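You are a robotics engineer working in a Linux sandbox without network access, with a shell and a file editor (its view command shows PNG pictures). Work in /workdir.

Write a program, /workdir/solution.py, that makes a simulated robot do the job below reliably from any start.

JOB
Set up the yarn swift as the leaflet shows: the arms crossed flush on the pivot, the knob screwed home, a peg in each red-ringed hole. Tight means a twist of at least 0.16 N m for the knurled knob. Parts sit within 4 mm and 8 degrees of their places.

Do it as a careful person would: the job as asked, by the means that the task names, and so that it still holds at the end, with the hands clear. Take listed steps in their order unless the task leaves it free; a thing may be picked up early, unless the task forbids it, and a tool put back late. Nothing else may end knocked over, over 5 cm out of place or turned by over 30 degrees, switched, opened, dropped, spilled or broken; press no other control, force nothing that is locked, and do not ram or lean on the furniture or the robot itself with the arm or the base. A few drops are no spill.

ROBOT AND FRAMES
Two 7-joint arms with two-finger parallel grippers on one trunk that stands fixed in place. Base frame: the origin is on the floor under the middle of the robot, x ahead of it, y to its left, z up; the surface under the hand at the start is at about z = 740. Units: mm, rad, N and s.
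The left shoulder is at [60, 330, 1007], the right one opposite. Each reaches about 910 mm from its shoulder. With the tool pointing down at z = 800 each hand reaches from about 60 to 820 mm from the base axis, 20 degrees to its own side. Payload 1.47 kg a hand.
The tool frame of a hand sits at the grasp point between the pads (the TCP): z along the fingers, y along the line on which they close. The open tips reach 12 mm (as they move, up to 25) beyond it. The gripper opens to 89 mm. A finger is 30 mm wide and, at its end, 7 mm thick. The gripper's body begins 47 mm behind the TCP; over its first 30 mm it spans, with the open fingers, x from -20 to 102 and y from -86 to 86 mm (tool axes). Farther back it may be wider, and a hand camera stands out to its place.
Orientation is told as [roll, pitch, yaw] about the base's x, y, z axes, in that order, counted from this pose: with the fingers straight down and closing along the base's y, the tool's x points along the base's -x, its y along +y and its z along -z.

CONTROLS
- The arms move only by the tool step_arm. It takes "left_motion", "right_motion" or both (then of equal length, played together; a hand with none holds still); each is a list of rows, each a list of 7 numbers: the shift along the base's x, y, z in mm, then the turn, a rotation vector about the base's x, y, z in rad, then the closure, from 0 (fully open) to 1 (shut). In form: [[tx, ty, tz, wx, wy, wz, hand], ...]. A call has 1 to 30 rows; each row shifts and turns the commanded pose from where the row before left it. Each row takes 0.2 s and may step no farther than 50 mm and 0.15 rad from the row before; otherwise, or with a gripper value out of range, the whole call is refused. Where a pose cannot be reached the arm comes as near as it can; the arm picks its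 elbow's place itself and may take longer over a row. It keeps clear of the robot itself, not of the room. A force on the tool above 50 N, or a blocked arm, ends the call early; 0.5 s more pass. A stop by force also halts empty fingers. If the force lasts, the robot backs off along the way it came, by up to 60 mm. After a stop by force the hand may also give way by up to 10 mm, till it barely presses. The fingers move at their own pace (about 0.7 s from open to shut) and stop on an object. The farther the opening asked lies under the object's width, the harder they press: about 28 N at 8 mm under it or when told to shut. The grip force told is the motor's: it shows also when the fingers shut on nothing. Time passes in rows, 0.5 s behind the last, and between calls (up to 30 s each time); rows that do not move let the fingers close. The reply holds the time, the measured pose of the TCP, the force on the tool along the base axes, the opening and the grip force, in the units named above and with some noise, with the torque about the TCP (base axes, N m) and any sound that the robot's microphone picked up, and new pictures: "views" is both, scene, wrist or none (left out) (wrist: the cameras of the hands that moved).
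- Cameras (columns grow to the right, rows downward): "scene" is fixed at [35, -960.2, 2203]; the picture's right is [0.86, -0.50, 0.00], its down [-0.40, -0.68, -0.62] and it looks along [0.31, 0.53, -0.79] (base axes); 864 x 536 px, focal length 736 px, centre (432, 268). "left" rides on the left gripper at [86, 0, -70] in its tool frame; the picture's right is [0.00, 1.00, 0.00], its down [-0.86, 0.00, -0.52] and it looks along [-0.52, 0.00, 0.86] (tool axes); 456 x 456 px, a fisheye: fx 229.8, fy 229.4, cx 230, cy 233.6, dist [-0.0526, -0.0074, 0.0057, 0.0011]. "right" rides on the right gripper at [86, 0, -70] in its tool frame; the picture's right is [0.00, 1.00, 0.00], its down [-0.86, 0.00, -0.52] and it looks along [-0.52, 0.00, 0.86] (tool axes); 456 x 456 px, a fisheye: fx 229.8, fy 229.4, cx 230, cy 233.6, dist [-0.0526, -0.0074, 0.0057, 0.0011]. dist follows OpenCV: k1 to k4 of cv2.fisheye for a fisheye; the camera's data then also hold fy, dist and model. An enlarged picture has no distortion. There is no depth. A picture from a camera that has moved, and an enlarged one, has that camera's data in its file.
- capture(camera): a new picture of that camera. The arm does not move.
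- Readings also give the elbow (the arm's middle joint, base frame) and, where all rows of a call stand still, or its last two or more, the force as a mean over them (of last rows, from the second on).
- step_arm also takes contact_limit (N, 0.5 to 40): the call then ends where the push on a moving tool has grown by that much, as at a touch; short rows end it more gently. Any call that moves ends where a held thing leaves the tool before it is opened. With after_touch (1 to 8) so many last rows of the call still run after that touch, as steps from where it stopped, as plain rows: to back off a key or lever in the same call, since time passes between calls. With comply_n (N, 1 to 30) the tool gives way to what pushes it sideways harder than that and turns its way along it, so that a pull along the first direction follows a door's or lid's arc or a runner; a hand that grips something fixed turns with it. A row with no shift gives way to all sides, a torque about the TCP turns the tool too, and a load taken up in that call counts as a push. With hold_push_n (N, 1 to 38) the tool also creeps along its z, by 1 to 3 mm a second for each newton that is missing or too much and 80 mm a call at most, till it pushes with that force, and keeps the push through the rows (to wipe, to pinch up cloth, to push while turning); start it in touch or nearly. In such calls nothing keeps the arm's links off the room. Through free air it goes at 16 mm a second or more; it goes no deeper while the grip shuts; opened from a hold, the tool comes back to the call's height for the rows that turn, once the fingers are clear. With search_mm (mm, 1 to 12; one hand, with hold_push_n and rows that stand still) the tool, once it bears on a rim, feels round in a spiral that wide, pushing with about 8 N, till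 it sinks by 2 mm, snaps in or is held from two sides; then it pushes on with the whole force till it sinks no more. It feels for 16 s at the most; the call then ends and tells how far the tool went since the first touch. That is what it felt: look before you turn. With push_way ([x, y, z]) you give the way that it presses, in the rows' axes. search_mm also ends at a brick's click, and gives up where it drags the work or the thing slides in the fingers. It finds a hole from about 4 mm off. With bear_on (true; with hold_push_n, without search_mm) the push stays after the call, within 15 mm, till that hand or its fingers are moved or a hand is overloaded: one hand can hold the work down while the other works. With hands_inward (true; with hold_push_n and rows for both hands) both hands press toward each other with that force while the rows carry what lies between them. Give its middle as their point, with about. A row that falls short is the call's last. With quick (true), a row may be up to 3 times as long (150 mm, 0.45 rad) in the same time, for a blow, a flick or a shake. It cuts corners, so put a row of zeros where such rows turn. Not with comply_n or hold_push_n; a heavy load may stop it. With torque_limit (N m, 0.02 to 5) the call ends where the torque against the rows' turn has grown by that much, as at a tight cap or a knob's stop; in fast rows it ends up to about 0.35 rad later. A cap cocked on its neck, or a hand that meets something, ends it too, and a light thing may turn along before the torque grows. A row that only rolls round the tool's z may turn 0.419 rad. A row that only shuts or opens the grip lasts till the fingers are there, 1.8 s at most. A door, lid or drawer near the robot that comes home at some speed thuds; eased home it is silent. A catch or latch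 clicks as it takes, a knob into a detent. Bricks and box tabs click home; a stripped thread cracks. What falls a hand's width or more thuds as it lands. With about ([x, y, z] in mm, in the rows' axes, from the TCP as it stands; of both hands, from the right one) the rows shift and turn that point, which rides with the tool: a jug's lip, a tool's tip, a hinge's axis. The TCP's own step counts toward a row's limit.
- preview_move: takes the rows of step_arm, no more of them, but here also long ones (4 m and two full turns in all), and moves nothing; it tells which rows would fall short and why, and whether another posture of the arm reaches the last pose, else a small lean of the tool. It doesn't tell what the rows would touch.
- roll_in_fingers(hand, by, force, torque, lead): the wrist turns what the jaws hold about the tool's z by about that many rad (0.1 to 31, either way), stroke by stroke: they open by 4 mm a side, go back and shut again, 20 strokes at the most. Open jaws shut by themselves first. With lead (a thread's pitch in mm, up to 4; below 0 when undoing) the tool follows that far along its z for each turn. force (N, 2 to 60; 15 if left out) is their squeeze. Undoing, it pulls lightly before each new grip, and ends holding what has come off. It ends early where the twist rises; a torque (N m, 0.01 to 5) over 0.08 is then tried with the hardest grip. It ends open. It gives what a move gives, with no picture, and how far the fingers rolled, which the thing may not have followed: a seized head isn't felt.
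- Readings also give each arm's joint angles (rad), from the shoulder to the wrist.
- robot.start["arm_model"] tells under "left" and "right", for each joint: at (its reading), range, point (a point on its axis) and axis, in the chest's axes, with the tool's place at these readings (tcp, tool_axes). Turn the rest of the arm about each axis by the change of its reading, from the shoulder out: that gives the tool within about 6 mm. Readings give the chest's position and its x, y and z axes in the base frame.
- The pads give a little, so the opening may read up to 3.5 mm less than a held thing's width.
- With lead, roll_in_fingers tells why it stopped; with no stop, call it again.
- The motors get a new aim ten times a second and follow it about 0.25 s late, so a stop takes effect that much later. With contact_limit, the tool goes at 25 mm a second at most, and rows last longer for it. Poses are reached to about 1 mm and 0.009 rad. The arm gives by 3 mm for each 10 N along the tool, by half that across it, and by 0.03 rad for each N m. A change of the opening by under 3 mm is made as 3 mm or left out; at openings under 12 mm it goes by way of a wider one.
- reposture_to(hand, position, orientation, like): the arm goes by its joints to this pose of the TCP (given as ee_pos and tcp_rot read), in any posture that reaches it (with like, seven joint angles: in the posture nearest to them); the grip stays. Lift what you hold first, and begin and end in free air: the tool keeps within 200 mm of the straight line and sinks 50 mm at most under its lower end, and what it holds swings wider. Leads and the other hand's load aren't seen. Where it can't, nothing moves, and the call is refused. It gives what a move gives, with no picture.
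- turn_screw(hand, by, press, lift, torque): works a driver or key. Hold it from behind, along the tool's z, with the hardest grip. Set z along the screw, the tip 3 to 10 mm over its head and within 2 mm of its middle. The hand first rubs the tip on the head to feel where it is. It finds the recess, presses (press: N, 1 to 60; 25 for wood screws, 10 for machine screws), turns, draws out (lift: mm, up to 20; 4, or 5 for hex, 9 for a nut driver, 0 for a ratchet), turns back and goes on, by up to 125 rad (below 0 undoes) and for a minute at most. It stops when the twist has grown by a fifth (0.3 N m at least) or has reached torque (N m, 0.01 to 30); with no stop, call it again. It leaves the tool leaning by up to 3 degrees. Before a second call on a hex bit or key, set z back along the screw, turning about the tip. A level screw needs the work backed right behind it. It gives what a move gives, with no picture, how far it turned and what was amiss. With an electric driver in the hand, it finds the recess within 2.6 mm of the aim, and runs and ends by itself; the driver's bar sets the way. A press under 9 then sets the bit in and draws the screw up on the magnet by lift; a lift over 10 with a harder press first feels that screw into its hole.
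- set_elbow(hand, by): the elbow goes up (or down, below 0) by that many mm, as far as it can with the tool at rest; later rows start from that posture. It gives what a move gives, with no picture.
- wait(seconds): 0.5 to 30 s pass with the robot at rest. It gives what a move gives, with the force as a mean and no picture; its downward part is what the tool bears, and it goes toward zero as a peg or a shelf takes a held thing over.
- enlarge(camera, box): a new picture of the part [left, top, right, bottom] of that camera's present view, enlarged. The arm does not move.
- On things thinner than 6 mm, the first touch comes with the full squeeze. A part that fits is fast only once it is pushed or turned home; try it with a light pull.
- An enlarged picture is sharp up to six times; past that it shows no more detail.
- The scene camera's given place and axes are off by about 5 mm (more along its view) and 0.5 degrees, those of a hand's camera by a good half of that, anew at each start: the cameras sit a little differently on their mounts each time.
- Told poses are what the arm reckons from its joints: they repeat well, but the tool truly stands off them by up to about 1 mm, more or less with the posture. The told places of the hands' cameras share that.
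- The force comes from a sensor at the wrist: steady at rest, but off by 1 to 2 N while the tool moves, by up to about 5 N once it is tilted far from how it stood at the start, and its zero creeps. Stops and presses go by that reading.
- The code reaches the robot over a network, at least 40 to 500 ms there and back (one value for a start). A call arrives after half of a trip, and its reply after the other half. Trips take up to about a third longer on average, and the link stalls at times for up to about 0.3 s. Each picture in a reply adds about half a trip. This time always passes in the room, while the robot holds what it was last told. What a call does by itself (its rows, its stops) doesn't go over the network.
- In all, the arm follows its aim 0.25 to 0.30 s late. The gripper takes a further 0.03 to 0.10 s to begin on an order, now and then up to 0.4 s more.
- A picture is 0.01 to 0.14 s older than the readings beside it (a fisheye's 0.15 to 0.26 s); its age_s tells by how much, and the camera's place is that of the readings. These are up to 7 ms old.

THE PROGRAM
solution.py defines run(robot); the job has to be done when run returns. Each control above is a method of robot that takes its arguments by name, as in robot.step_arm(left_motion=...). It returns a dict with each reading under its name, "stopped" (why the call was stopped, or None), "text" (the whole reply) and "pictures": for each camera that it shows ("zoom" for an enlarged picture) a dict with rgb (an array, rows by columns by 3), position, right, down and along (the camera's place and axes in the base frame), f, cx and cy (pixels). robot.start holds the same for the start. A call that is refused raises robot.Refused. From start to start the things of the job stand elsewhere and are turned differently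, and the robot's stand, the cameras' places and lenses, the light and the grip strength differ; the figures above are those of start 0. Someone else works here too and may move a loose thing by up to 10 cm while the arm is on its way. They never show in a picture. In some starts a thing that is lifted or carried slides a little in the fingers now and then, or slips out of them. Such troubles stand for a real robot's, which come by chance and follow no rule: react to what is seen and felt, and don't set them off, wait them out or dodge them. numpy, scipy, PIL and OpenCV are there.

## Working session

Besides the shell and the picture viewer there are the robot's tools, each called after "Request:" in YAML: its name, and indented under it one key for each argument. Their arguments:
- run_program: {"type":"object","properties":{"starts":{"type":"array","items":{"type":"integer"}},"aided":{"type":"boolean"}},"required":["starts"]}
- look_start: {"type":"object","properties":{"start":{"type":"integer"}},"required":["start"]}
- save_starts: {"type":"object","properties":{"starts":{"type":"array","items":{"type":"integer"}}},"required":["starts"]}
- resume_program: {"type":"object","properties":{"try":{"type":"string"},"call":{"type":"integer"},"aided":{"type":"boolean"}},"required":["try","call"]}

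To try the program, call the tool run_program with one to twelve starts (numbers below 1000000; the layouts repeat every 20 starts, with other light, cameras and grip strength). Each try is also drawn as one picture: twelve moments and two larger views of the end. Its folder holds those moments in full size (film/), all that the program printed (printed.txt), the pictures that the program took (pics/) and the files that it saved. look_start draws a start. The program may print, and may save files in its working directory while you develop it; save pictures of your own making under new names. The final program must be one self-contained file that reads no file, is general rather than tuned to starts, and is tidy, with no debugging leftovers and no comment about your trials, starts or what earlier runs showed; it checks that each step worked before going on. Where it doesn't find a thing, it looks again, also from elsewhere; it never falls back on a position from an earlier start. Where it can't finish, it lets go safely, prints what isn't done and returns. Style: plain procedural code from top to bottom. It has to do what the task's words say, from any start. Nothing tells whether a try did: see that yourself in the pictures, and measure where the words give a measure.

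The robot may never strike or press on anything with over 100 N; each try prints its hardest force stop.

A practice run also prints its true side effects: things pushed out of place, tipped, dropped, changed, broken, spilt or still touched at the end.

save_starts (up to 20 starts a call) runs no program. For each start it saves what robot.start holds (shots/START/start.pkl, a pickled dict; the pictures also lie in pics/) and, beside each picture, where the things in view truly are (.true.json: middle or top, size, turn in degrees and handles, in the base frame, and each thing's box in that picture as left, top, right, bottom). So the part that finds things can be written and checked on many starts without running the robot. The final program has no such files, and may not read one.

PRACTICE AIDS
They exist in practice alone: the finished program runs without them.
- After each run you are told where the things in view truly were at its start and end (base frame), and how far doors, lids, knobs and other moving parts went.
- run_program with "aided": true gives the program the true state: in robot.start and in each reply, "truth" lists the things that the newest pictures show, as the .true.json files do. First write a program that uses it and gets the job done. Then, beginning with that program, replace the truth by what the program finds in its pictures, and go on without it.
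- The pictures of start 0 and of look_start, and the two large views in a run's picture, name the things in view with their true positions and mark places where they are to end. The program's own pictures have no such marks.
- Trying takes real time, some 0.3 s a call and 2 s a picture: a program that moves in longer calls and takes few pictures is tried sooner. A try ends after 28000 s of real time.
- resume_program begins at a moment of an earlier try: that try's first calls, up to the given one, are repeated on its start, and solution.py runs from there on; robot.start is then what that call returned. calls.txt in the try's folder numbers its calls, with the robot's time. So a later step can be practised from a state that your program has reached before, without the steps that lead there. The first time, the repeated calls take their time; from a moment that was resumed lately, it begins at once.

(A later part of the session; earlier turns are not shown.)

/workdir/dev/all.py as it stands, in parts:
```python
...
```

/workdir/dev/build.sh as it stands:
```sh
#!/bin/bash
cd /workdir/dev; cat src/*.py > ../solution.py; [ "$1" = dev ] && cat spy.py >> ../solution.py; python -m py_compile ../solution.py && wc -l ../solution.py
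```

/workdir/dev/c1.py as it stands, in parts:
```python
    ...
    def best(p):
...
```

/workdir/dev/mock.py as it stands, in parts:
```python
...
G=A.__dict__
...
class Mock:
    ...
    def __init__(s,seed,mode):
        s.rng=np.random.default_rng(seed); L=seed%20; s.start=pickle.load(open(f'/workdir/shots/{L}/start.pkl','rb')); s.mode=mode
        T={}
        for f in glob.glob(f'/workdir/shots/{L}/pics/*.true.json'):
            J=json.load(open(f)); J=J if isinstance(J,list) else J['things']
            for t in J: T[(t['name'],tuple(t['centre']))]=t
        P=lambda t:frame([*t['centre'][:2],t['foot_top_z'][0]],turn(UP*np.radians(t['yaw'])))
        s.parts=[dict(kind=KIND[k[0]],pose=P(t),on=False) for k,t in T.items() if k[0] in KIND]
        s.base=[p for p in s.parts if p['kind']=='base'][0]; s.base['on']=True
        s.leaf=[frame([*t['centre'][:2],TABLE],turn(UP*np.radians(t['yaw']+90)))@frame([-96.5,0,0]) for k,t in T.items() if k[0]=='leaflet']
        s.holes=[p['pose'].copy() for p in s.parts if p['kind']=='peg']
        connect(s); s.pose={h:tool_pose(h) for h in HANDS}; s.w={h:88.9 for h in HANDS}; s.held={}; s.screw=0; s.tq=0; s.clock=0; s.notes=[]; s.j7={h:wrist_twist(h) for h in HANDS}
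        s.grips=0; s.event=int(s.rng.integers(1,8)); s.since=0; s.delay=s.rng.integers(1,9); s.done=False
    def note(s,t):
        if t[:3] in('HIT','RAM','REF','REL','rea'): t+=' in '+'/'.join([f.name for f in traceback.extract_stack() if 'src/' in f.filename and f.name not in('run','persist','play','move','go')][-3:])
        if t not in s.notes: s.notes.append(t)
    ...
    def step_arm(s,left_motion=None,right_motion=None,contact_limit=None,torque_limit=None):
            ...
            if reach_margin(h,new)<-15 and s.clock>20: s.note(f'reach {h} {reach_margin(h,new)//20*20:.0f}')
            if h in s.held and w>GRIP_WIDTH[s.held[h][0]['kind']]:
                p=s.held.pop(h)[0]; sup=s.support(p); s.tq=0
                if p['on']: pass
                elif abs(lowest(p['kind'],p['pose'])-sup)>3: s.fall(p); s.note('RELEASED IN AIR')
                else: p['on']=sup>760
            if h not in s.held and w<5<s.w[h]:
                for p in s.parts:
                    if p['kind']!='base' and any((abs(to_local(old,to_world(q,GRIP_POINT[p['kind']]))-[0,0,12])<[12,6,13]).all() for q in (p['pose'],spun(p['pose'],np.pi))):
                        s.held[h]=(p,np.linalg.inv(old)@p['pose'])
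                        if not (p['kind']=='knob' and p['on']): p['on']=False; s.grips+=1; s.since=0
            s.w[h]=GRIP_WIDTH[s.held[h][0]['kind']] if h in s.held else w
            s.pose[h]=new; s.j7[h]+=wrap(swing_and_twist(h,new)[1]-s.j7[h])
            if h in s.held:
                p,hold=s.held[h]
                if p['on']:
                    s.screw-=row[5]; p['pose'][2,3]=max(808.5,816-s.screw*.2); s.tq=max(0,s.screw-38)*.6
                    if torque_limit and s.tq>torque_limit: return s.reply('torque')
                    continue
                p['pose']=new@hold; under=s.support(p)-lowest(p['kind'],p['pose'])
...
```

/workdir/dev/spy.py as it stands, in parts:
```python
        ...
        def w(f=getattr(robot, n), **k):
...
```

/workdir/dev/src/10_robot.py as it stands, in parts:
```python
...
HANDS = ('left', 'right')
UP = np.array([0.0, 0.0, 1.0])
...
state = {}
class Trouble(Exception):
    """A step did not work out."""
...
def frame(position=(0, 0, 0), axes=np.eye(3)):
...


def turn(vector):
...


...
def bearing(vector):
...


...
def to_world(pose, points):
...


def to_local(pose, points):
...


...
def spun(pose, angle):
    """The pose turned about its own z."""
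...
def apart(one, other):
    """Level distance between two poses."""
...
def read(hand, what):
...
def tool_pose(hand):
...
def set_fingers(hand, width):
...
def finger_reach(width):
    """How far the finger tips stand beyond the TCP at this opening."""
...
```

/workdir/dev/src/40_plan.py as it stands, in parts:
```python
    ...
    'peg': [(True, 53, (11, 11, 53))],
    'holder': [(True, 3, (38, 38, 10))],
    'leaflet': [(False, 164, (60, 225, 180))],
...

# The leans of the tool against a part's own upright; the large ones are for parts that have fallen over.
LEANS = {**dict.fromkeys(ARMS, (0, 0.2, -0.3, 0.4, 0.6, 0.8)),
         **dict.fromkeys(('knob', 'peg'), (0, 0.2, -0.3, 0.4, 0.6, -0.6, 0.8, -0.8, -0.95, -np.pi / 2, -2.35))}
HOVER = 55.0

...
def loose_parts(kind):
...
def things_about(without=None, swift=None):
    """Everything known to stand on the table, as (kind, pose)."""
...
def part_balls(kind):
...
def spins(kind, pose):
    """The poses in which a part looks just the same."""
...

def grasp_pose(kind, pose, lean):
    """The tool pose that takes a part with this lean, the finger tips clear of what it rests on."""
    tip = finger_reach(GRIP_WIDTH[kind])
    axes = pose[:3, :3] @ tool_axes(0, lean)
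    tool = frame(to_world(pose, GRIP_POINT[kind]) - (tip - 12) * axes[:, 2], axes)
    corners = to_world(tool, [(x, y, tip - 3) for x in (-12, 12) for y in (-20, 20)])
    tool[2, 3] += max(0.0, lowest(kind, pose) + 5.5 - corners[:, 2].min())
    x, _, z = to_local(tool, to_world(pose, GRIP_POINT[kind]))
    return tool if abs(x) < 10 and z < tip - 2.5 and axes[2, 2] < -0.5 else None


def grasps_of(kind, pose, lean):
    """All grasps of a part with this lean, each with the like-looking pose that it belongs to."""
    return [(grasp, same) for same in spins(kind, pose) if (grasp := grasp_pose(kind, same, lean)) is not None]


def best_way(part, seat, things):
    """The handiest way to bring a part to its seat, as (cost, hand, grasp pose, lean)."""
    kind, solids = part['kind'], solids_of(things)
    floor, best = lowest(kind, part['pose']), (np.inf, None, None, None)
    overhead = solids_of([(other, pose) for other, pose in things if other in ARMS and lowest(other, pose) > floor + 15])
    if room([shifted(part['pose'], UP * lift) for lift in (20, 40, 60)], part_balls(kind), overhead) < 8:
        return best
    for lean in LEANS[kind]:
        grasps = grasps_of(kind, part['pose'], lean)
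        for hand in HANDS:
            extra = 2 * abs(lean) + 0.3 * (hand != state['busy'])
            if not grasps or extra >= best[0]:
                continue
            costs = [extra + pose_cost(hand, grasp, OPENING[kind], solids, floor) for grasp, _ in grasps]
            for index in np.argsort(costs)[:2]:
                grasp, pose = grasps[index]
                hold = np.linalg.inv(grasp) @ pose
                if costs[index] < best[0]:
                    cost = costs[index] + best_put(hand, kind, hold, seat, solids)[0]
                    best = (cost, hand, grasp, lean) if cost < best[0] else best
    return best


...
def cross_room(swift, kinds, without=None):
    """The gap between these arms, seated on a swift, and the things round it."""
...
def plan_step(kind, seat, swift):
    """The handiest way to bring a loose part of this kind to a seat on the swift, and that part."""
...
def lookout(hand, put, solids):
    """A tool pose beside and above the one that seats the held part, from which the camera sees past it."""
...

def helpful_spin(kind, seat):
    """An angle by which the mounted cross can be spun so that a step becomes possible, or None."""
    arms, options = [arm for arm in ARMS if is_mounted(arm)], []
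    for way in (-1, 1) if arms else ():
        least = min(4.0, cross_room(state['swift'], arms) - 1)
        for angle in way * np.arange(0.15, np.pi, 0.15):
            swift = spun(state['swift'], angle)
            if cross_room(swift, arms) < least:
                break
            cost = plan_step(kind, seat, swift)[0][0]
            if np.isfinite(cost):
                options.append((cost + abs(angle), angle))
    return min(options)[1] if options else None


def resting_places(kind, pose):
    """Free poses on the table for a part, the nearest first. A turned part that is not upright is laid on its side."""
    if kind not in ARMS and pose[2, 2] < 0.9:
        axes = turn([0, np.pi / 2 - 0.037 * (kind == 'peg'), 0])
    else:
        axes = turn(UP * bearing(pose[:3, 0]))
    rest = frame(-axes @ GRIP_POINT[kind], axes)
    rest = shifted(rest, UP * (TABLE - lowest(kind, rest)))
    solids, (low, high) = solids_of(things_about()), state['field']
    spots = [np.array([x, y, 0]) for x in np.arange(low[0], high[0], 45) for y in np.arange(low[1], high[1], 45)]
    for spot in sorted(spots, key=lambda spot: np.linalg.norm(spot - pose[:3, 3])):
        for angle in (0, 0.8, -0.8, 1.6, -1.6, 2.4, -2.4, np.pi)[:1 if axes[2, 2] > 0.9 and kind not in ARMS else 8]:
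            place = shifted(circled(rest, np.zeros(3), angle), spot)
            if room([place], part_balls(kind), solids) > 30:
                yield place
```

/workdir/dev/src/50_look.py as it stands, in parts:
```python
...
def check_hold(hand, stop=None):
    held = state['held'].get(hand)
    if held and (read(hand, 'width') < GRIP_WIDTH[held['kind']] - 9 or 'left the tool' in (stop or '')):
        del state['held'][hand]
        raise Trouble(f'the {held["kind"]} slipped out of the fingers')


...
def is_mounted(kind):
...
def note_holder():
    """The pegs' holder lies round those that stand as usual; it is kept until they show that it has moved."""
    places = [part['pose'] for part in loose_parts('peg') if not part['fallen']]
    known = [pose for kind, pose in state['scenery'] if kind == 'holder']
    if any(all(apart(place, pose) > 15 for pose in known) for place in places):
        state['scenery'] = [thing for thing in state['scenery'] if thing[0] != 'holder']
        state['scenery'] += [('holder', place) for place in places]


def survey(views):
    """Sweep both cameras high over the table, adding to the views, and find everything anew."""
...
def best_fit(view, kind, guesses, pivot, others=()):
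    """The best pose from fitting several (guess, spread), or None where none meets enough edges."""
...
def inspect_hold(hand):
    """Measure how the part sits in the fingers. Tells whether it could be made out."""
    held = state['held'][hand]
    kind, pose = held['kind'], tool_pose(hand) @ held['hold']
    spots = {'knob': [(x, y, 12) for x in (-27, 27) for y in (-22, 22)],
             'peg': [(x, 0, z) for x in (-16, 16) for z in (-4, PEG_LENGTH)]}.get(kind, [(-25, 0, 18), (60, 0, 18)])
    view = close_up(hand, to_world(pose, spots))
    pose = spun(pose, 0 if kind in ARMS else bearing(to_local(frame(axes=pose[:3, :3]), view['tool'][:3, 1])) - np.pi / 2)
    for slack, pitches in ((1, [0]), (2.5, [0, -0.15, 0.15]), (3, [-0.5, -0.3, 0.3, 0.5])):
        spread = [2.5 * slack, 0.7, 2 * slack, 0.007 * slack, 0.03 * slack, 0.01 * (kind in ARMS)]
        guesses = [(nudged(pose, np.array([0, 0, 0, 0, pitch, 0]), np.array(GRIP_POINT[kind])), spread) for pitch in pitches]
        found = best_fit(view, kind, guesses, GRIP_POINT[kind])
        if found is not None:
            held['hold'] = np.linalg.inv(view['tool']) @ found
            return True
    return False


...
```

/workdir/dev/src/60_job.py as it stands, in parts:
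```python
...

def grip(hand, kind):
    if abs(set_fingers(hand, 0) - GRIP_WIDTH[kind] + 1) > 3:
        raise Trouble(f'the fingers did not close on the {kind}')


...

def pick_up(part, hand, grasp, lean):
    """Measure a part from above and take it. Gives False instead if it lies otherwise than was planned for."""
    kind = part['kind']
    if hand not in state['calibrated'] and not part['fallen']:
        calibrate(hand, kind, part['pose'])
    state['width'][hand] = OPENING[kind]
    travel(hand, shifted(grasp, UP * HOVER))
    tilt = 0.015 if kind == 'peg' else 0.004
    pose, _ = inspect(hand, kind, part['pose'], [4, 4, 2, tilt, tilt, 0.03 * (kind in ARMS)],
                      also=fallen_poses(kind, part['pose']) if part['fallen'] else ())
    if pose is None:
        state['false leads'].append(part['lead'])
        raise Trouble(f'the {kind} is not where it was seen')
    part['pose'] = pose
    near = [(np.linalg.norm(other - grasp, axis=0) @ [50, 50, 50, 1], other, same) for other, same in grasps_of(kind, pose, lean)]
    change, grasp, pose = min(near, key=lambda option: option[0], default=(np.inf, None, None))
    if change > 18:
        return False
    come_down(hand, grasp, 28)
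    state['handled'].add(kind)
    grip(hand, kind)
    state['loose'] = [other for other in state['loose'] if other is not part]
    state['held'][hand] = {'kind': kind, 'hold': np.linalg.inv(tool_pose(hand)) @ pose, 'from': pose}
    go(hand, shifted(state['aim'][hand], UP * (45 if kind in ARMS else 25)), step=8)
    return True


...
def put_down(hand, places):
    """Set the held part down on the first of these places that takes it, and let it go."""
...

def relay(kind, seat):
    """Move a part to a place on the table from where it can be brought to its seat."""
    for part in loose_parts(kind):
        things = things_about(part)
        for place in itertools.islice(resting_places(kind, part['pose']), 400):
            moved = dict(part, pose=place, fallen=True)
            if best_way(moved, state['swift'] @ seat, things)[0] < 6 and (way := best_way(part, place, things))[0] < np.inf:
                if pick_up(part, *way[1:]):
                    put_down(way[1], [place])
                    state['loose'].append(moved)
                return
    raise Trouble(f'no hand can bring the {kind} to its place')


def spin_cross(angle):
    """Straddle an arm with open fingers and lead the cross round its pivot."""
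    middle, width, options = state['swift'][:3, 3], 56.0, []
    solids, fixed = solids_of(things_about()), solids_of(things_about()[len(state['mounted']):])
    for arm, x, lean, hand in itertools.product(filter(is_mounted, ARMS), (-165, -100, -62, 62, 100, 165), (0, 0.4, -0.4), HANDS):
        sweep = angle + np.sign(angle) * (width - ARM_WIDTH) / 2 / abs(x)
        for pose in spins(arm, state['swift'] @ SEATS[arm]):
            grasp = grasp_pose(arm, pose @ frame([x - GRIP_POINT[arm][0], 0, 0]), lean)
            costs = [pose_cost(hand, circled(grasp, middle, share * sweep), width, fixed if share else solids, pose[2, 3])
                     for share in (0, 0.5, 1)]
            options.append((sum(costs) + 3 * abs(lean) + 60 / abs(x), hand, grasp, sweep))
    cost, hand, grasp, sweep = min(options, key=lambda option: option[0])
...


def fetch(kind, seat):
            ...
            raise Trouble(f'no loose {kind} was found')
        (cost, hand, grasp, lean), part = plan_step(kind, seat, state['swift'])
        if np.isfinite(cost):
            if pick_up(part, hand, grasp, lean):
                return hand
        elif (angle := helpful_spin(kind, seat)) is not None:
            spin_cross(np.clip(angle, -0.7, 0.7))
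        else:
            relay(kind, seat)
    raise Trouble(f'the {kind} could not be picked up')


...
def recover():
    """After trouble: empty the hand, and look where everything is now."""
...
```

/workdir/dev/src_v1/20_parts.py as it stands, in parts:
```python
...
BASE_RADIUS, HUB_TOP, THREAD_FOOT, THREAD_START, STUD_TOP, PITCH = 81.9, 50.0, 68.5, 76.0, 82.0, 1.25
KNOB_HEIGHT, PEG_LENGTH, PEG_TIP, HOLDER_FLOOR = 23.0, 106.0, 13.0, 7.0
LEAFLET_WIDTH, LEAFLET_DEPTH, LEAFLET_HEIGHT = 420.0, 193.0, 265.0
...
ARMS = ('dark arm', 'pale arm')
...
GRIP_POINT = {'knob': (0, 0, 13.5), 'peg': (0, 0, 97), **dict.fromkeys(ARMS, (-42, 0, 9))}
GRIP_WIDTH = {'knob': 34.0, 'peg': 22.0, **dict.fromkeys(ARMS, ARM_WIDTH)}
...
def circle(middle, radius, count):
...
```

```bash
cd /workdir/dev && python - <<'E'
s=open('src/40_plan.py').read()
s=s.replace("part_balls(kind), overhead) < 8:","part_balls(kind), overhead) < 2:")
s=s.replace("(0, 0.2, -0.3, 0.4, 0.6, -0.6, 0.8, -0.8, -0.95, -np.pi / 2, -2.35))}","(0, 0.2, -0.3, 0.4, 0.6, -0.6, 0.8, -0.8, -0.95, -1.57, 1.57, -2.35, 2.35))}")
a=s.index("def helpful_spin"); b=s.index("def resting_places")
s=s[:a]+'''def lifting_cost(kind, swift):
    """How awkward it is to lift a loose part of this kind at all."""
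    return min(best_way(part, part['pose'], things_about(part, swift))[0] for part in loose_parts(kind))


def helpful_spin(kind, seat):
    """An angle by which the mounted cross can be spun to bring a seat in reach or to uncover a part."""
    arms, options = [arm for arm in ARMS if is_mounted(arm)], [(np.inf, 0)]
    covered = not np.isfinite(lifting_cost(kind, state['swift']))
    for way in (-1, 1) if arms else ():
        least = min(4.0, cross_room(state['swift'], arms) - 1)
        for angle in way * np.arange(0.15, np.pi, 0.15):
            swift = spun(state['swift'], angle)
            if cross_room(swift, arms) < least:
                break
            options.append((plan_step(kind, seat, swift)[0][0] + abs(angle), angle))
            if covered:
                options.append((lifting_cost(kind, swift) + 3 + abs(angle), angle))
    cost, angle = min(options)
    if not np.isfinite(cost):
        raise Trouble(f'no hand can bring the {kind} to its place')
    return angle


'''+s[b:]
open('src/40_plan.py','w').write(s)
s=open('src/60_job.py').read()
a=s.index("def relay"); b=s.index("def spin_cross")
s=s[:a]+'''def relay(kind, seat):
    """Move a part to a place on the table from where it can be brought to its seat. Tells whether there is one."""
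    for part in loose_parts(kind) if np.isfinite(lifting_cost(kind, state['swift'])) else ():
        things = things_about(part)
        for place in itertools.islice(resting_places(kind, part['pose']), 600):
            moved, way = dict(part, pose=place, fallen=True), best_way(part, place, things)
            if way[0] < 8 and best_way(moved, state['swift'] @ seat, things)[0] < 5:
                if pick_up(part, *way[1:]):
                    put_down(way[1], [place])
                    state['loose'].append(moved)
                return True
    return False


'''+s[b:]
s=s.replace("""        elif (angle := helpful_spin(kind, seat)) is not None:
            spin_cross(np.clip(angle, -0.7, 0.7))
        else:
            relay(kind, seat)
""","""        elif not relay(kind, seat):
            spin_cross(np.clip(helpful_spin(kind, seat), -0.7, 0.7))
""")
open('src/60_job.py','w').write(s)
s=open('mock.py').read()
s=s.replace("if t[:3] in('HIT'","if any(f.name=='spin_cross' for f in traceback.extract_stack()) and t[:3]=='HIT' and 'arm' in t: return\n        if t[:3] in('HIT'")
open('mock.py','w').write(s)
E
export OMP_NUM_THREADS=1; (python mock.py none 17 18; python mock.py drop 0 10; python mock.py shove 20 40) > /tmp/a.txt 2>&1 & (python mock.py drop 10 30) > /tmp/b.txt 2>&1; wait; cat /tmp/a.txt; echo; cat /tmp/b.txt
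```

```text
.0 FAIL 552s/6s ['fell peg [ 584. -228.] up 0'] Trouble: the peg slipped out of the fingers. Trouble: no hand can bring the peg to its place. Giving up: still in trouble after 6 attempts. Not done: 1 peg not in place.
1 FAIL 575s/10s ['fell peg [ 429. -171.] up 0'] Trouble: the peg slipped out of the fingers. Trouble: no hand can bring the peg to its place. Giving up: still in trouble after 6 attempts. Not done: 1 peg not in place.
....6 FAIL 571s/8s ['fell peg [481. -69.] up 0'] Trouble: the peg slipped out of the fingers. Trouble: no hand can bring the peg to its place. Giving up: still in trouble after 6 attempts. Not done: 1 peg not in place.
.......................
10 FAIL 571s/7s ['fell peg [684.  -2.] up 0'] Trouble: the peg slipped out of the fingers. Trouble: no hand can bring the peg to its place. Giving up: still in trouble after 6 attempts. Not done: 1 peg not in place.
.12 FAIL 532s/7s ['fell peg [680. 202.] up 0'] Trouble: the peg slipped out of the fingers. Trouble: no hand can bring the peg to its place. Giving up: still in trouble after 6 attempts. Not done: 1 peg not in place.
..15 FAIL 524s/7s ['fell peg [ 520. -138.] up 0'] Trouble: the peg slipped out of the fingers. Trouble: no hand can bring the peg to its place. Giving up: still in trouble after 6 attempts. Not done: 1 peg not in place.
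16 FAIL 568s/5s ['fell peg [ 630. -222.] up 0'] Trouble: the peg slipped out of the fingers. Trouble: no hand can bring the peg to its place. Giving up: still in trouble after 6 attempts. Not done: 1 peg not in place.
17 FAIL 553s/8s ['fell peg [ 548. -378.] up 0'] Trouble: the peg slipped out of the fingers. Trouble: no hand can bring the peg to its place. Giving up: still in trouble after 6 attempts. Not done: 1 peg not in place.
18 FAIL 533s/12s ['fell peg [ 662. -298.] up 0'] Trouble: the peg slipped out of the fingers. Trouble: no hand can bring the peg to its place. Giving up: still in trouble after 6 attempts. Not done: 1 peg not in place.
19 FAIL 537s/9s ['fell peg [ 542. -292.] up 0'] Trouble: the peg slipped out of the fingers. Trouble: no hand can bring the peg to its place. Giving up: still in trouble after 6 attempts. Not done: 1 peg not in place.
.........29 FAIL 533s/6s ['fell peg [ 417. -229.] up 0'] Trouble: the peg slipped out of the fingers. Trouble: no hand can bring the peg to its place. Giving up: still in trouble after 6 attempts. Not done: 1 peg not in place.
```

```bash
cd /workdir/dev && cat > t2.py <<'E'
import mock as K,sys
from mock import *
class Stop(BaseException): pass
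def pers(step,*a):
    for n in range(2):
        try:
            if n: recover()
            return step(*a)
        except Trouble as t:
            if 'no hand' in str(t) or 'no ' in str(t): raise Stop
G['persist']=pers
ims=[]
for seed in map(int,sys.argv[2:]):
    K.M=Mock(seed,sys.argv[1])
    try:
        with contextlib.redirect_stdout(io.StringIO()): G['run'](K.M)
    except Stop: pass
    im=np.full((330,400,3),255,np.uint8); c=state['swift'][:3,3]; px=lambda p:(int(200-(p[1]-c[1])*.55),int(165-(p[0]-c[0])*.55))
    for k,q in sorted(things_about(),key=lambda t:t[1][2,3]):
        if k=='leaflet': cv2.line(im,px(to_world(q,[0,-210,0])),px(to_world(q,[0,210,0])),(0,0,0),2); continue
        if k in('holder','base'): cv2.circle(im,px(q[:3,3]),int(.55*(38 if k=='holder' else 82)),(150,150,150),1); continue
        for b in part_balls(k): cv2.circle(im,px(to_world(q,b[:3])),int(b[3]*.55),{'peg':(0,0,255),'knob':(0,200,200)}.get(k,(50,100,150)),1)
    cv2.putText(im,f'{seed} {c[:2].round()}',(5,15),0,.5,(0,0,0)); cv2.rectangle(im,(0,0),(399,329),(0,0,0)); ims.append(im)
while len(ims)%4: ims.append(ims[0]*0)
cv2.imwrite('m.png',np.vstack([np.hstack(ims[i:i+4]) for i in range(0,len(ims),4)]))
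E
python t2.py drop 0 1 6 10 12 15 16 17 18 19 29
```

```text
(no output)
```

View /workdir/dev/m.png

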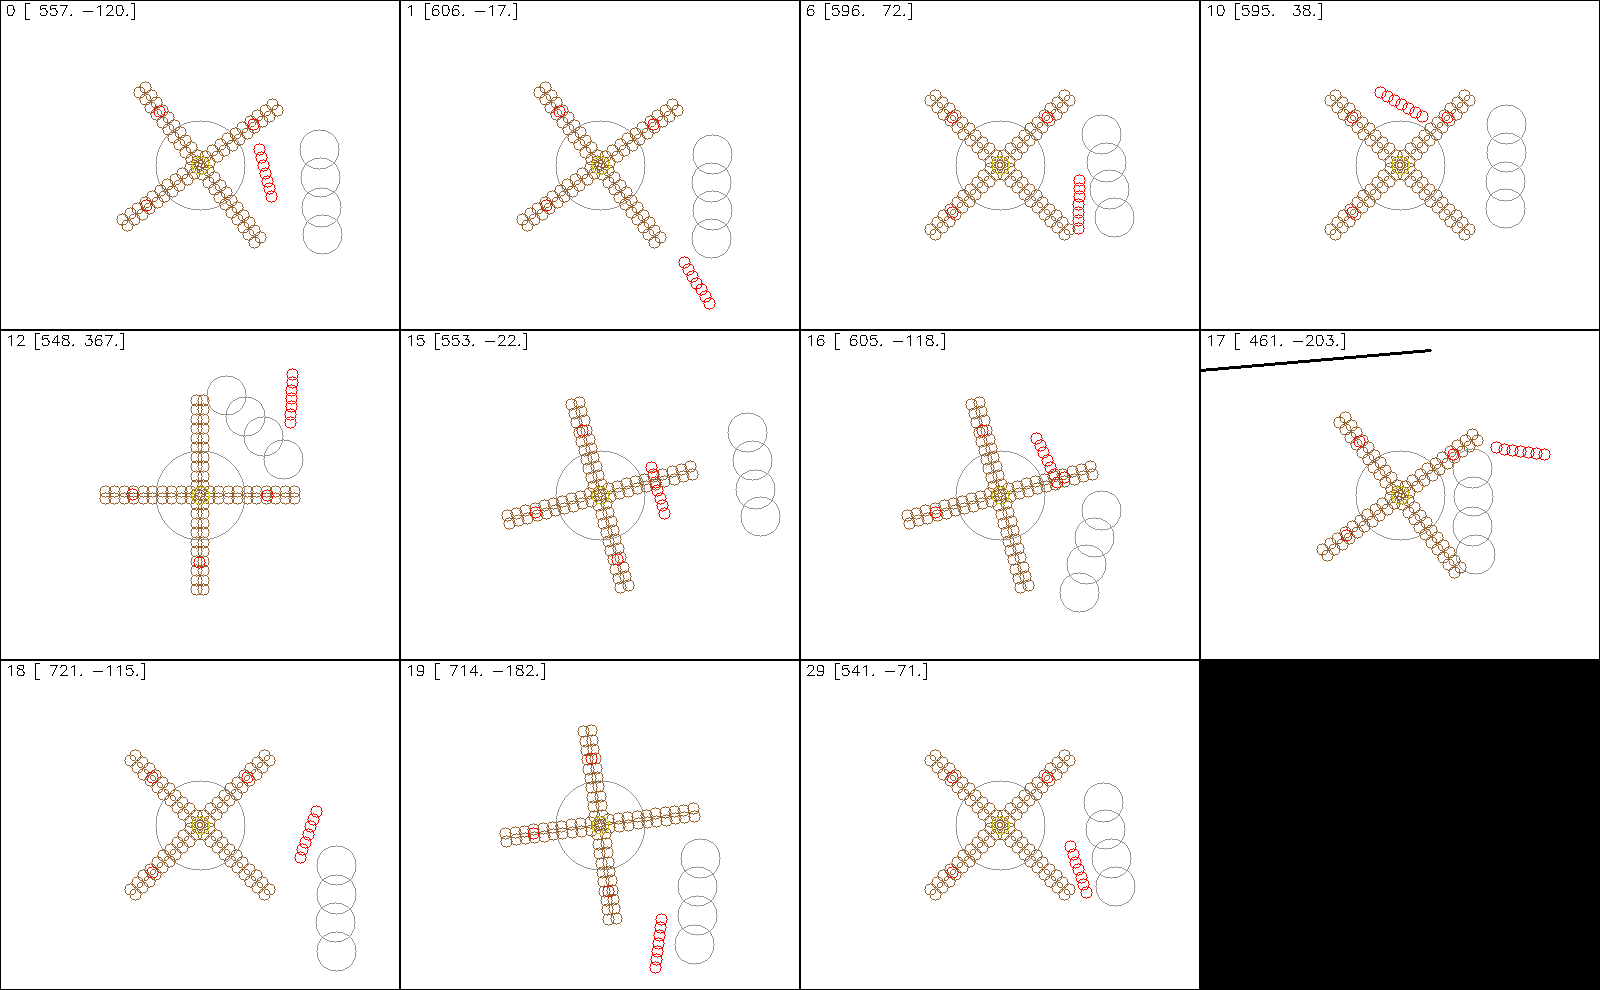

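```bash
cd /workdir/dev && python - <<'E'
import re
s=open('src/40_plan.py').read()
s=s.replace("'holder': [(True, 3, (38, 38, 10))],","'holder': [(False, 3, (28, 27, 10))],")
a=s.index("# The leans of the tool"); b=s.index("HOVER = 55.0")
s=s[:a]+'''# The ways to grip a part: the tool's lean against the part's own upright, and how far below the
# usual point. The large leans and the grips on a peg's shaft are for parts that have fallen over.
SLANTS = (0.6, -0.6, 0.8, -0.8, -0.95, -1.57, 1.57)
GRIPS = {'knob': [(lean, 0) for lean in (0, 0.2, -0.3, 0.4, *SLANTS, -2.35, 2.35)],
         'peg': [(lean, 0) for lean in (0, 0.2, -0.3, 0.4)] + [(lean, drop) for drop in (0, 27, 47, 70) for lean in SLANTS],
         **dict.fromkeys(ARMS, [(lean, 0) for lean in (0, 0.2, -0.3, 0.4, 0.6, 0.8)])}
'''+s[b:]
s=s.replace('''def grasp_pose(kind, pose, lean):
    """The tool pose that takes a part with this lean, the finger tips clear of what it rests on."""
    tip = finger_reach(GRIP_WIDTH[kind])
''','''def grasp_pose(kind, pose, lean, drop=0):
    """The tool pose that takes a part in this way, the finger tips clear of what it rests on."""
    tip, point = finger_reach(GRIP_WIDTH[kind]), to_world(pose, GRIP_POINT[kind] - drop * UP)
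''')
s=s.replace("tool = frame(to_world(pose, GRIP_POINT[kind]) - (tip - 12) * axes[:, 2], axes)","tool = frame(point - (tip - 12) * axes[:, 2], axes)")
s=s.replace("x, _, z = to_local(tool, to_world(pose, GRIP_POINT[kind]))","x, _, z = to_local(tool, point)")
s=s.replace('''def grasps_of(kind, pose, lean):
    """All grasps of a part with this lean, each with the like-looking pose that it belongs to."""
    return [(grasp, same) for same in spins(kind, pose) if (grasp := grasp_pose(kind, same, lean)) is not None]''',
'''def grasps_of(kind, pose, style):
    """All grasps of a part in one of its GRIPS, each with the like-looking pose that it belongs to."""
    return [(grasp, same) for same in spins(kind, pose) if (grasp := grasp_pose(kind, same, *style)) is not None]''')
s=s.replace("as (cost, hand, grasp pose, lean)","as (cost, hand, grasp pose, style of grip)")
s=s.replace('''    for lean in LEANS[kind]:
        grasps = grasps_of(kind, part['pose'], lean)
        for hand in HANDS:
            extra = 2 * abs(lean) + 0.3 * (hand != state['busy'])
            if not grasps or extra >= best[0]:
                continue
''','''    for (lean, drop), hand in itertools.product(GRIPS[kind], HANDS):
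        extra = 2 * abs(lean) + drop / 80 + 0.3 * (hand != state['busy'])
        if extra < best[0]:
            grasps = grasps_of(kind, part['pose'], (lean, drop))
''')
s=s.replace("best = (cost, hand, grasp, lean) if cost < best[0] else best","best = (cost, hand, grasp, (lean, drop)) if cost < best[0] else best")
open('src/40_plan.py','w').write(s)

s=open('src/50_look.py').read()
s=s.replace("read(hand, 'width') < GRIP_WIDTH[held['kind']] - 9","read(hand, 'width') < GRIP_WIDTH[held['kind']] - 13")
s=s.replace('''    if any(all(apart(place, pose) > 15 for pose in known) for place in places):
        state['scenery'] = [thing for thing in state['scenery'] if thing[0] != 'holder']
        state['scenery'] += [('holder', place) for place in places]
''','''    if any(all(apart(place, pose) > 15 for pose in known) for place in places):
        row = max((one[:3, 3] - other[:3, 3] for one in places for other in places), key=np.linalg.norm)
        axes = turn(UP * bearing(row)) if row.any() or not known else known[0][:3, :3]
        state['scenery'] = [thing for thing in state['scenery'] if thing[0] != 'holder']
        state['scenery'] += [('holder', frame(place[:3, 3], axes)) for place in places]
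''')
s=s.replace("np.array(GRIP_POINT[kind])), spread) for pitch in pitches]\n        found = best_fit(view, kind, guesses, GRIP_POINT[kind])","held['point']), spread) for pitch in pitches]\n        found = best_fit(view, kind, guesses, held['point'])")
open('src/50_look.py','w').write(s)

s=open('src/60_job.py').read()
s=s.replace('''def grip(hand, kind):
    if abs(set_fingers(hand, 0) - GRIP_WIDTH[kind] + 1) > 3:
''','''def grip(hand, kind, drop=0):
    if abs(set_fingers(hand, 0) + 1 - (PEG_SHAFT if drop else GRIP_WIDTH[kind])) > 3:
''')
s=s.replace("def pick_up(part, hand, grasp, lean):","def pick_up(part, hand, grasp, style):")
s=s.replace("for other, same in grasps_of(kind, pose, lean)]","for other, same in grasps_of(kind, pose, style)]")
s=s.replace("""    grip(hand, kind)
    state['loose']""","""    grip(hand, kind, style[1])
    state['loose']""")
s=s.replace("""np.linalg.inv(tool_pose(hand)) @ pose, 'from': pose}""","""np.linalg.inv(tool_pose(hand)) @ pose, 'from': pose,
                           'point': GRIP_POINT[kind] - style[1] * UP}""")
s=s.replace("(cost, hand, grasp, lean), part = plan_step","(cost, hand, grasp, style), part = plan_step").replace("if pick_up(part, hand, grasp, lean):","if pick_up(part, hand, grasp, style):")
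open('src/60_job.py','w').write(s)
s=open('src/20_parts.py').read()
s=s.replace("KNOB_HEIGHT, PEG_LENGTH, PEG_TIP, HOLDER_FLOOR = 23.0, 106.0, 13.0, 7.0","KNOB_HEIGHT, PEG_LENGTH, PEG_SHAFT, PEG_TIP, HOLDER_FLOOR = 23.0, 106.0, 16.0, 13.0, 7.0")
open('src/20_parts.py','w').write(s)

s=open('mock.py').read()
s=s.replace("s.holes=[p['pose'].copy() for p in s.parts if p['kind']=='peg']","H=[p['pose'][:3,3] for p in s.parts if p['kind']=='peg']; s.holes=[frame(h,turn(UP*bearing(H[0]-H[-1]))) for h in H]")
s=s.replace("""any((abs(to_local(old,to_world(q,GRIP_POINT[p['kind']]))-[0,0,12])<[12,6,13]).all() for q in (p['pose'],spun(p['pose'],np.pi))):
""","""(dr:=[d for q in (p['pose'],spun(p['pose'],np.pi)) for d in ((0,27,47,70) if p['kind']=='peg' else (0,)) if (abs(to_local(old,to_world(q,GRIP_POINT[p['kind']]-d*UP))-[0,0,12])<[12,6,13]).all()]):
                        s.gw=16 if dr[0] else GRIP_WIDTH[p['kind']]
""")
s=s.replace("s.w[h]=GRIP_WIDTH[s.held[h][0]['kind']] if h in s.held else w","s.w[h]=s.gw if h in s.held else w")
open('mock.py','w').write(s)
E
grep -n "lean" spy.py | head -3
export OMP_NUM_THREADS=1; (python mock.py drop 0 20) > /tmp/a.txt 2>&1 & (python mock.py drop 20 40) > /tmp/b.txt 2>&1; wait; cat /tmp/a.txt; echo; cat /tmp/b.txt
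```

```text
34:_wrap('pick_up', lambda r, p, h, g, l: _say('pick', r, p['kind'], h, 'lean', l, 'w', read(h, 'width'), 'F', read(h, 'gripper_force'), 'twist', wrist_twist(h)))
..2 FAIL 559s/11s ['fell peg [ 359. -139.] up 0'] Trouble: the peg slipped out of the fingers. Trouble: no hand can bring the peg to its place. Giving up: still in trouble after 6 attempts. Not done: 1 peg not in place.
....7 OK 442s/6s ['fell peg [ 649. -225.] up 0', 'reach right -20 in fetch/pick_up/travel', 'reach right -40 in fetch/pick_up/travel'] Trouble: the peg slipped out of the fingers.
.....13 FAIL 525s/6s ['fell peg [ 502. -159.] up 0'] Trouble: the peg slipped out of the fingers. Trouble: no clear way for the hand. Giving up: still in trouble after 6 attempts. Not done: 1 peg not in place.
.15 FAIL 524s/8s ['fell peg [ 520. -138.] up 0'] Trouble: the peg slipped out of the fingers. Trouble: no hand can bring the peg to its place. Giving up: still in trouble after 6 attempts. Not done: 1 peg not in place.
16 FAIL 568s/6s ['fell peg [ 630. -222.] up 0'] Trouble: the peg slipped out of the fingers. Trouble: no hand can bring the peg to its place. Giving up: still in trouble after 6 attempts. Not done: 1 peg not in place.
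..19 OK 474s/8s ['fell peg [ 542. -292.] up 0'] Trouble: the peg slipped out of the fingers. Trouble: no hand can bring the peg to its place.

......26 FAIL 534s/11s ['fell peg [556. -85.] up 0'] Trouble: the peg slipped out of the fingers. Trouble: no hand can bring the peg to its place. Giving up: still in trouble after 6 attempts. Not done: 1 peg not in place.
.....32 OK 430s/5s ['fell peg [762. 292.] up 0', 'spin', 'reach left -40 in fetch/pick_up/travel', 'reach left -20 in fetch/pick_up/travel'] Trouble: the peg slipped out of the fingers.
...36 FAIL 355s/91s ['fell knob [ 739. -284.] up -1'] Trouble: the knob slipped out of the fingers. Trouble: no hand can bring the knob to its place. Giving up: still in trouble after 6 attempts. Not done: 4 peg not in place, 1 knob not in place, the knob not tightened.
...
```

```bash
cd /workdir/dev && export OMP_NUM_THREADS=1; (python mock.py none 0 10) > /tmp/a.txt 2>&1 & (python mock.py none 10 20) > /tmp/b.txt 2>&1; wait; cat /tmp/a.txt; echo; cat /tmp/b.txt; ./build.sh dev
```

```text
..........
..........1608 ../solution.py
```

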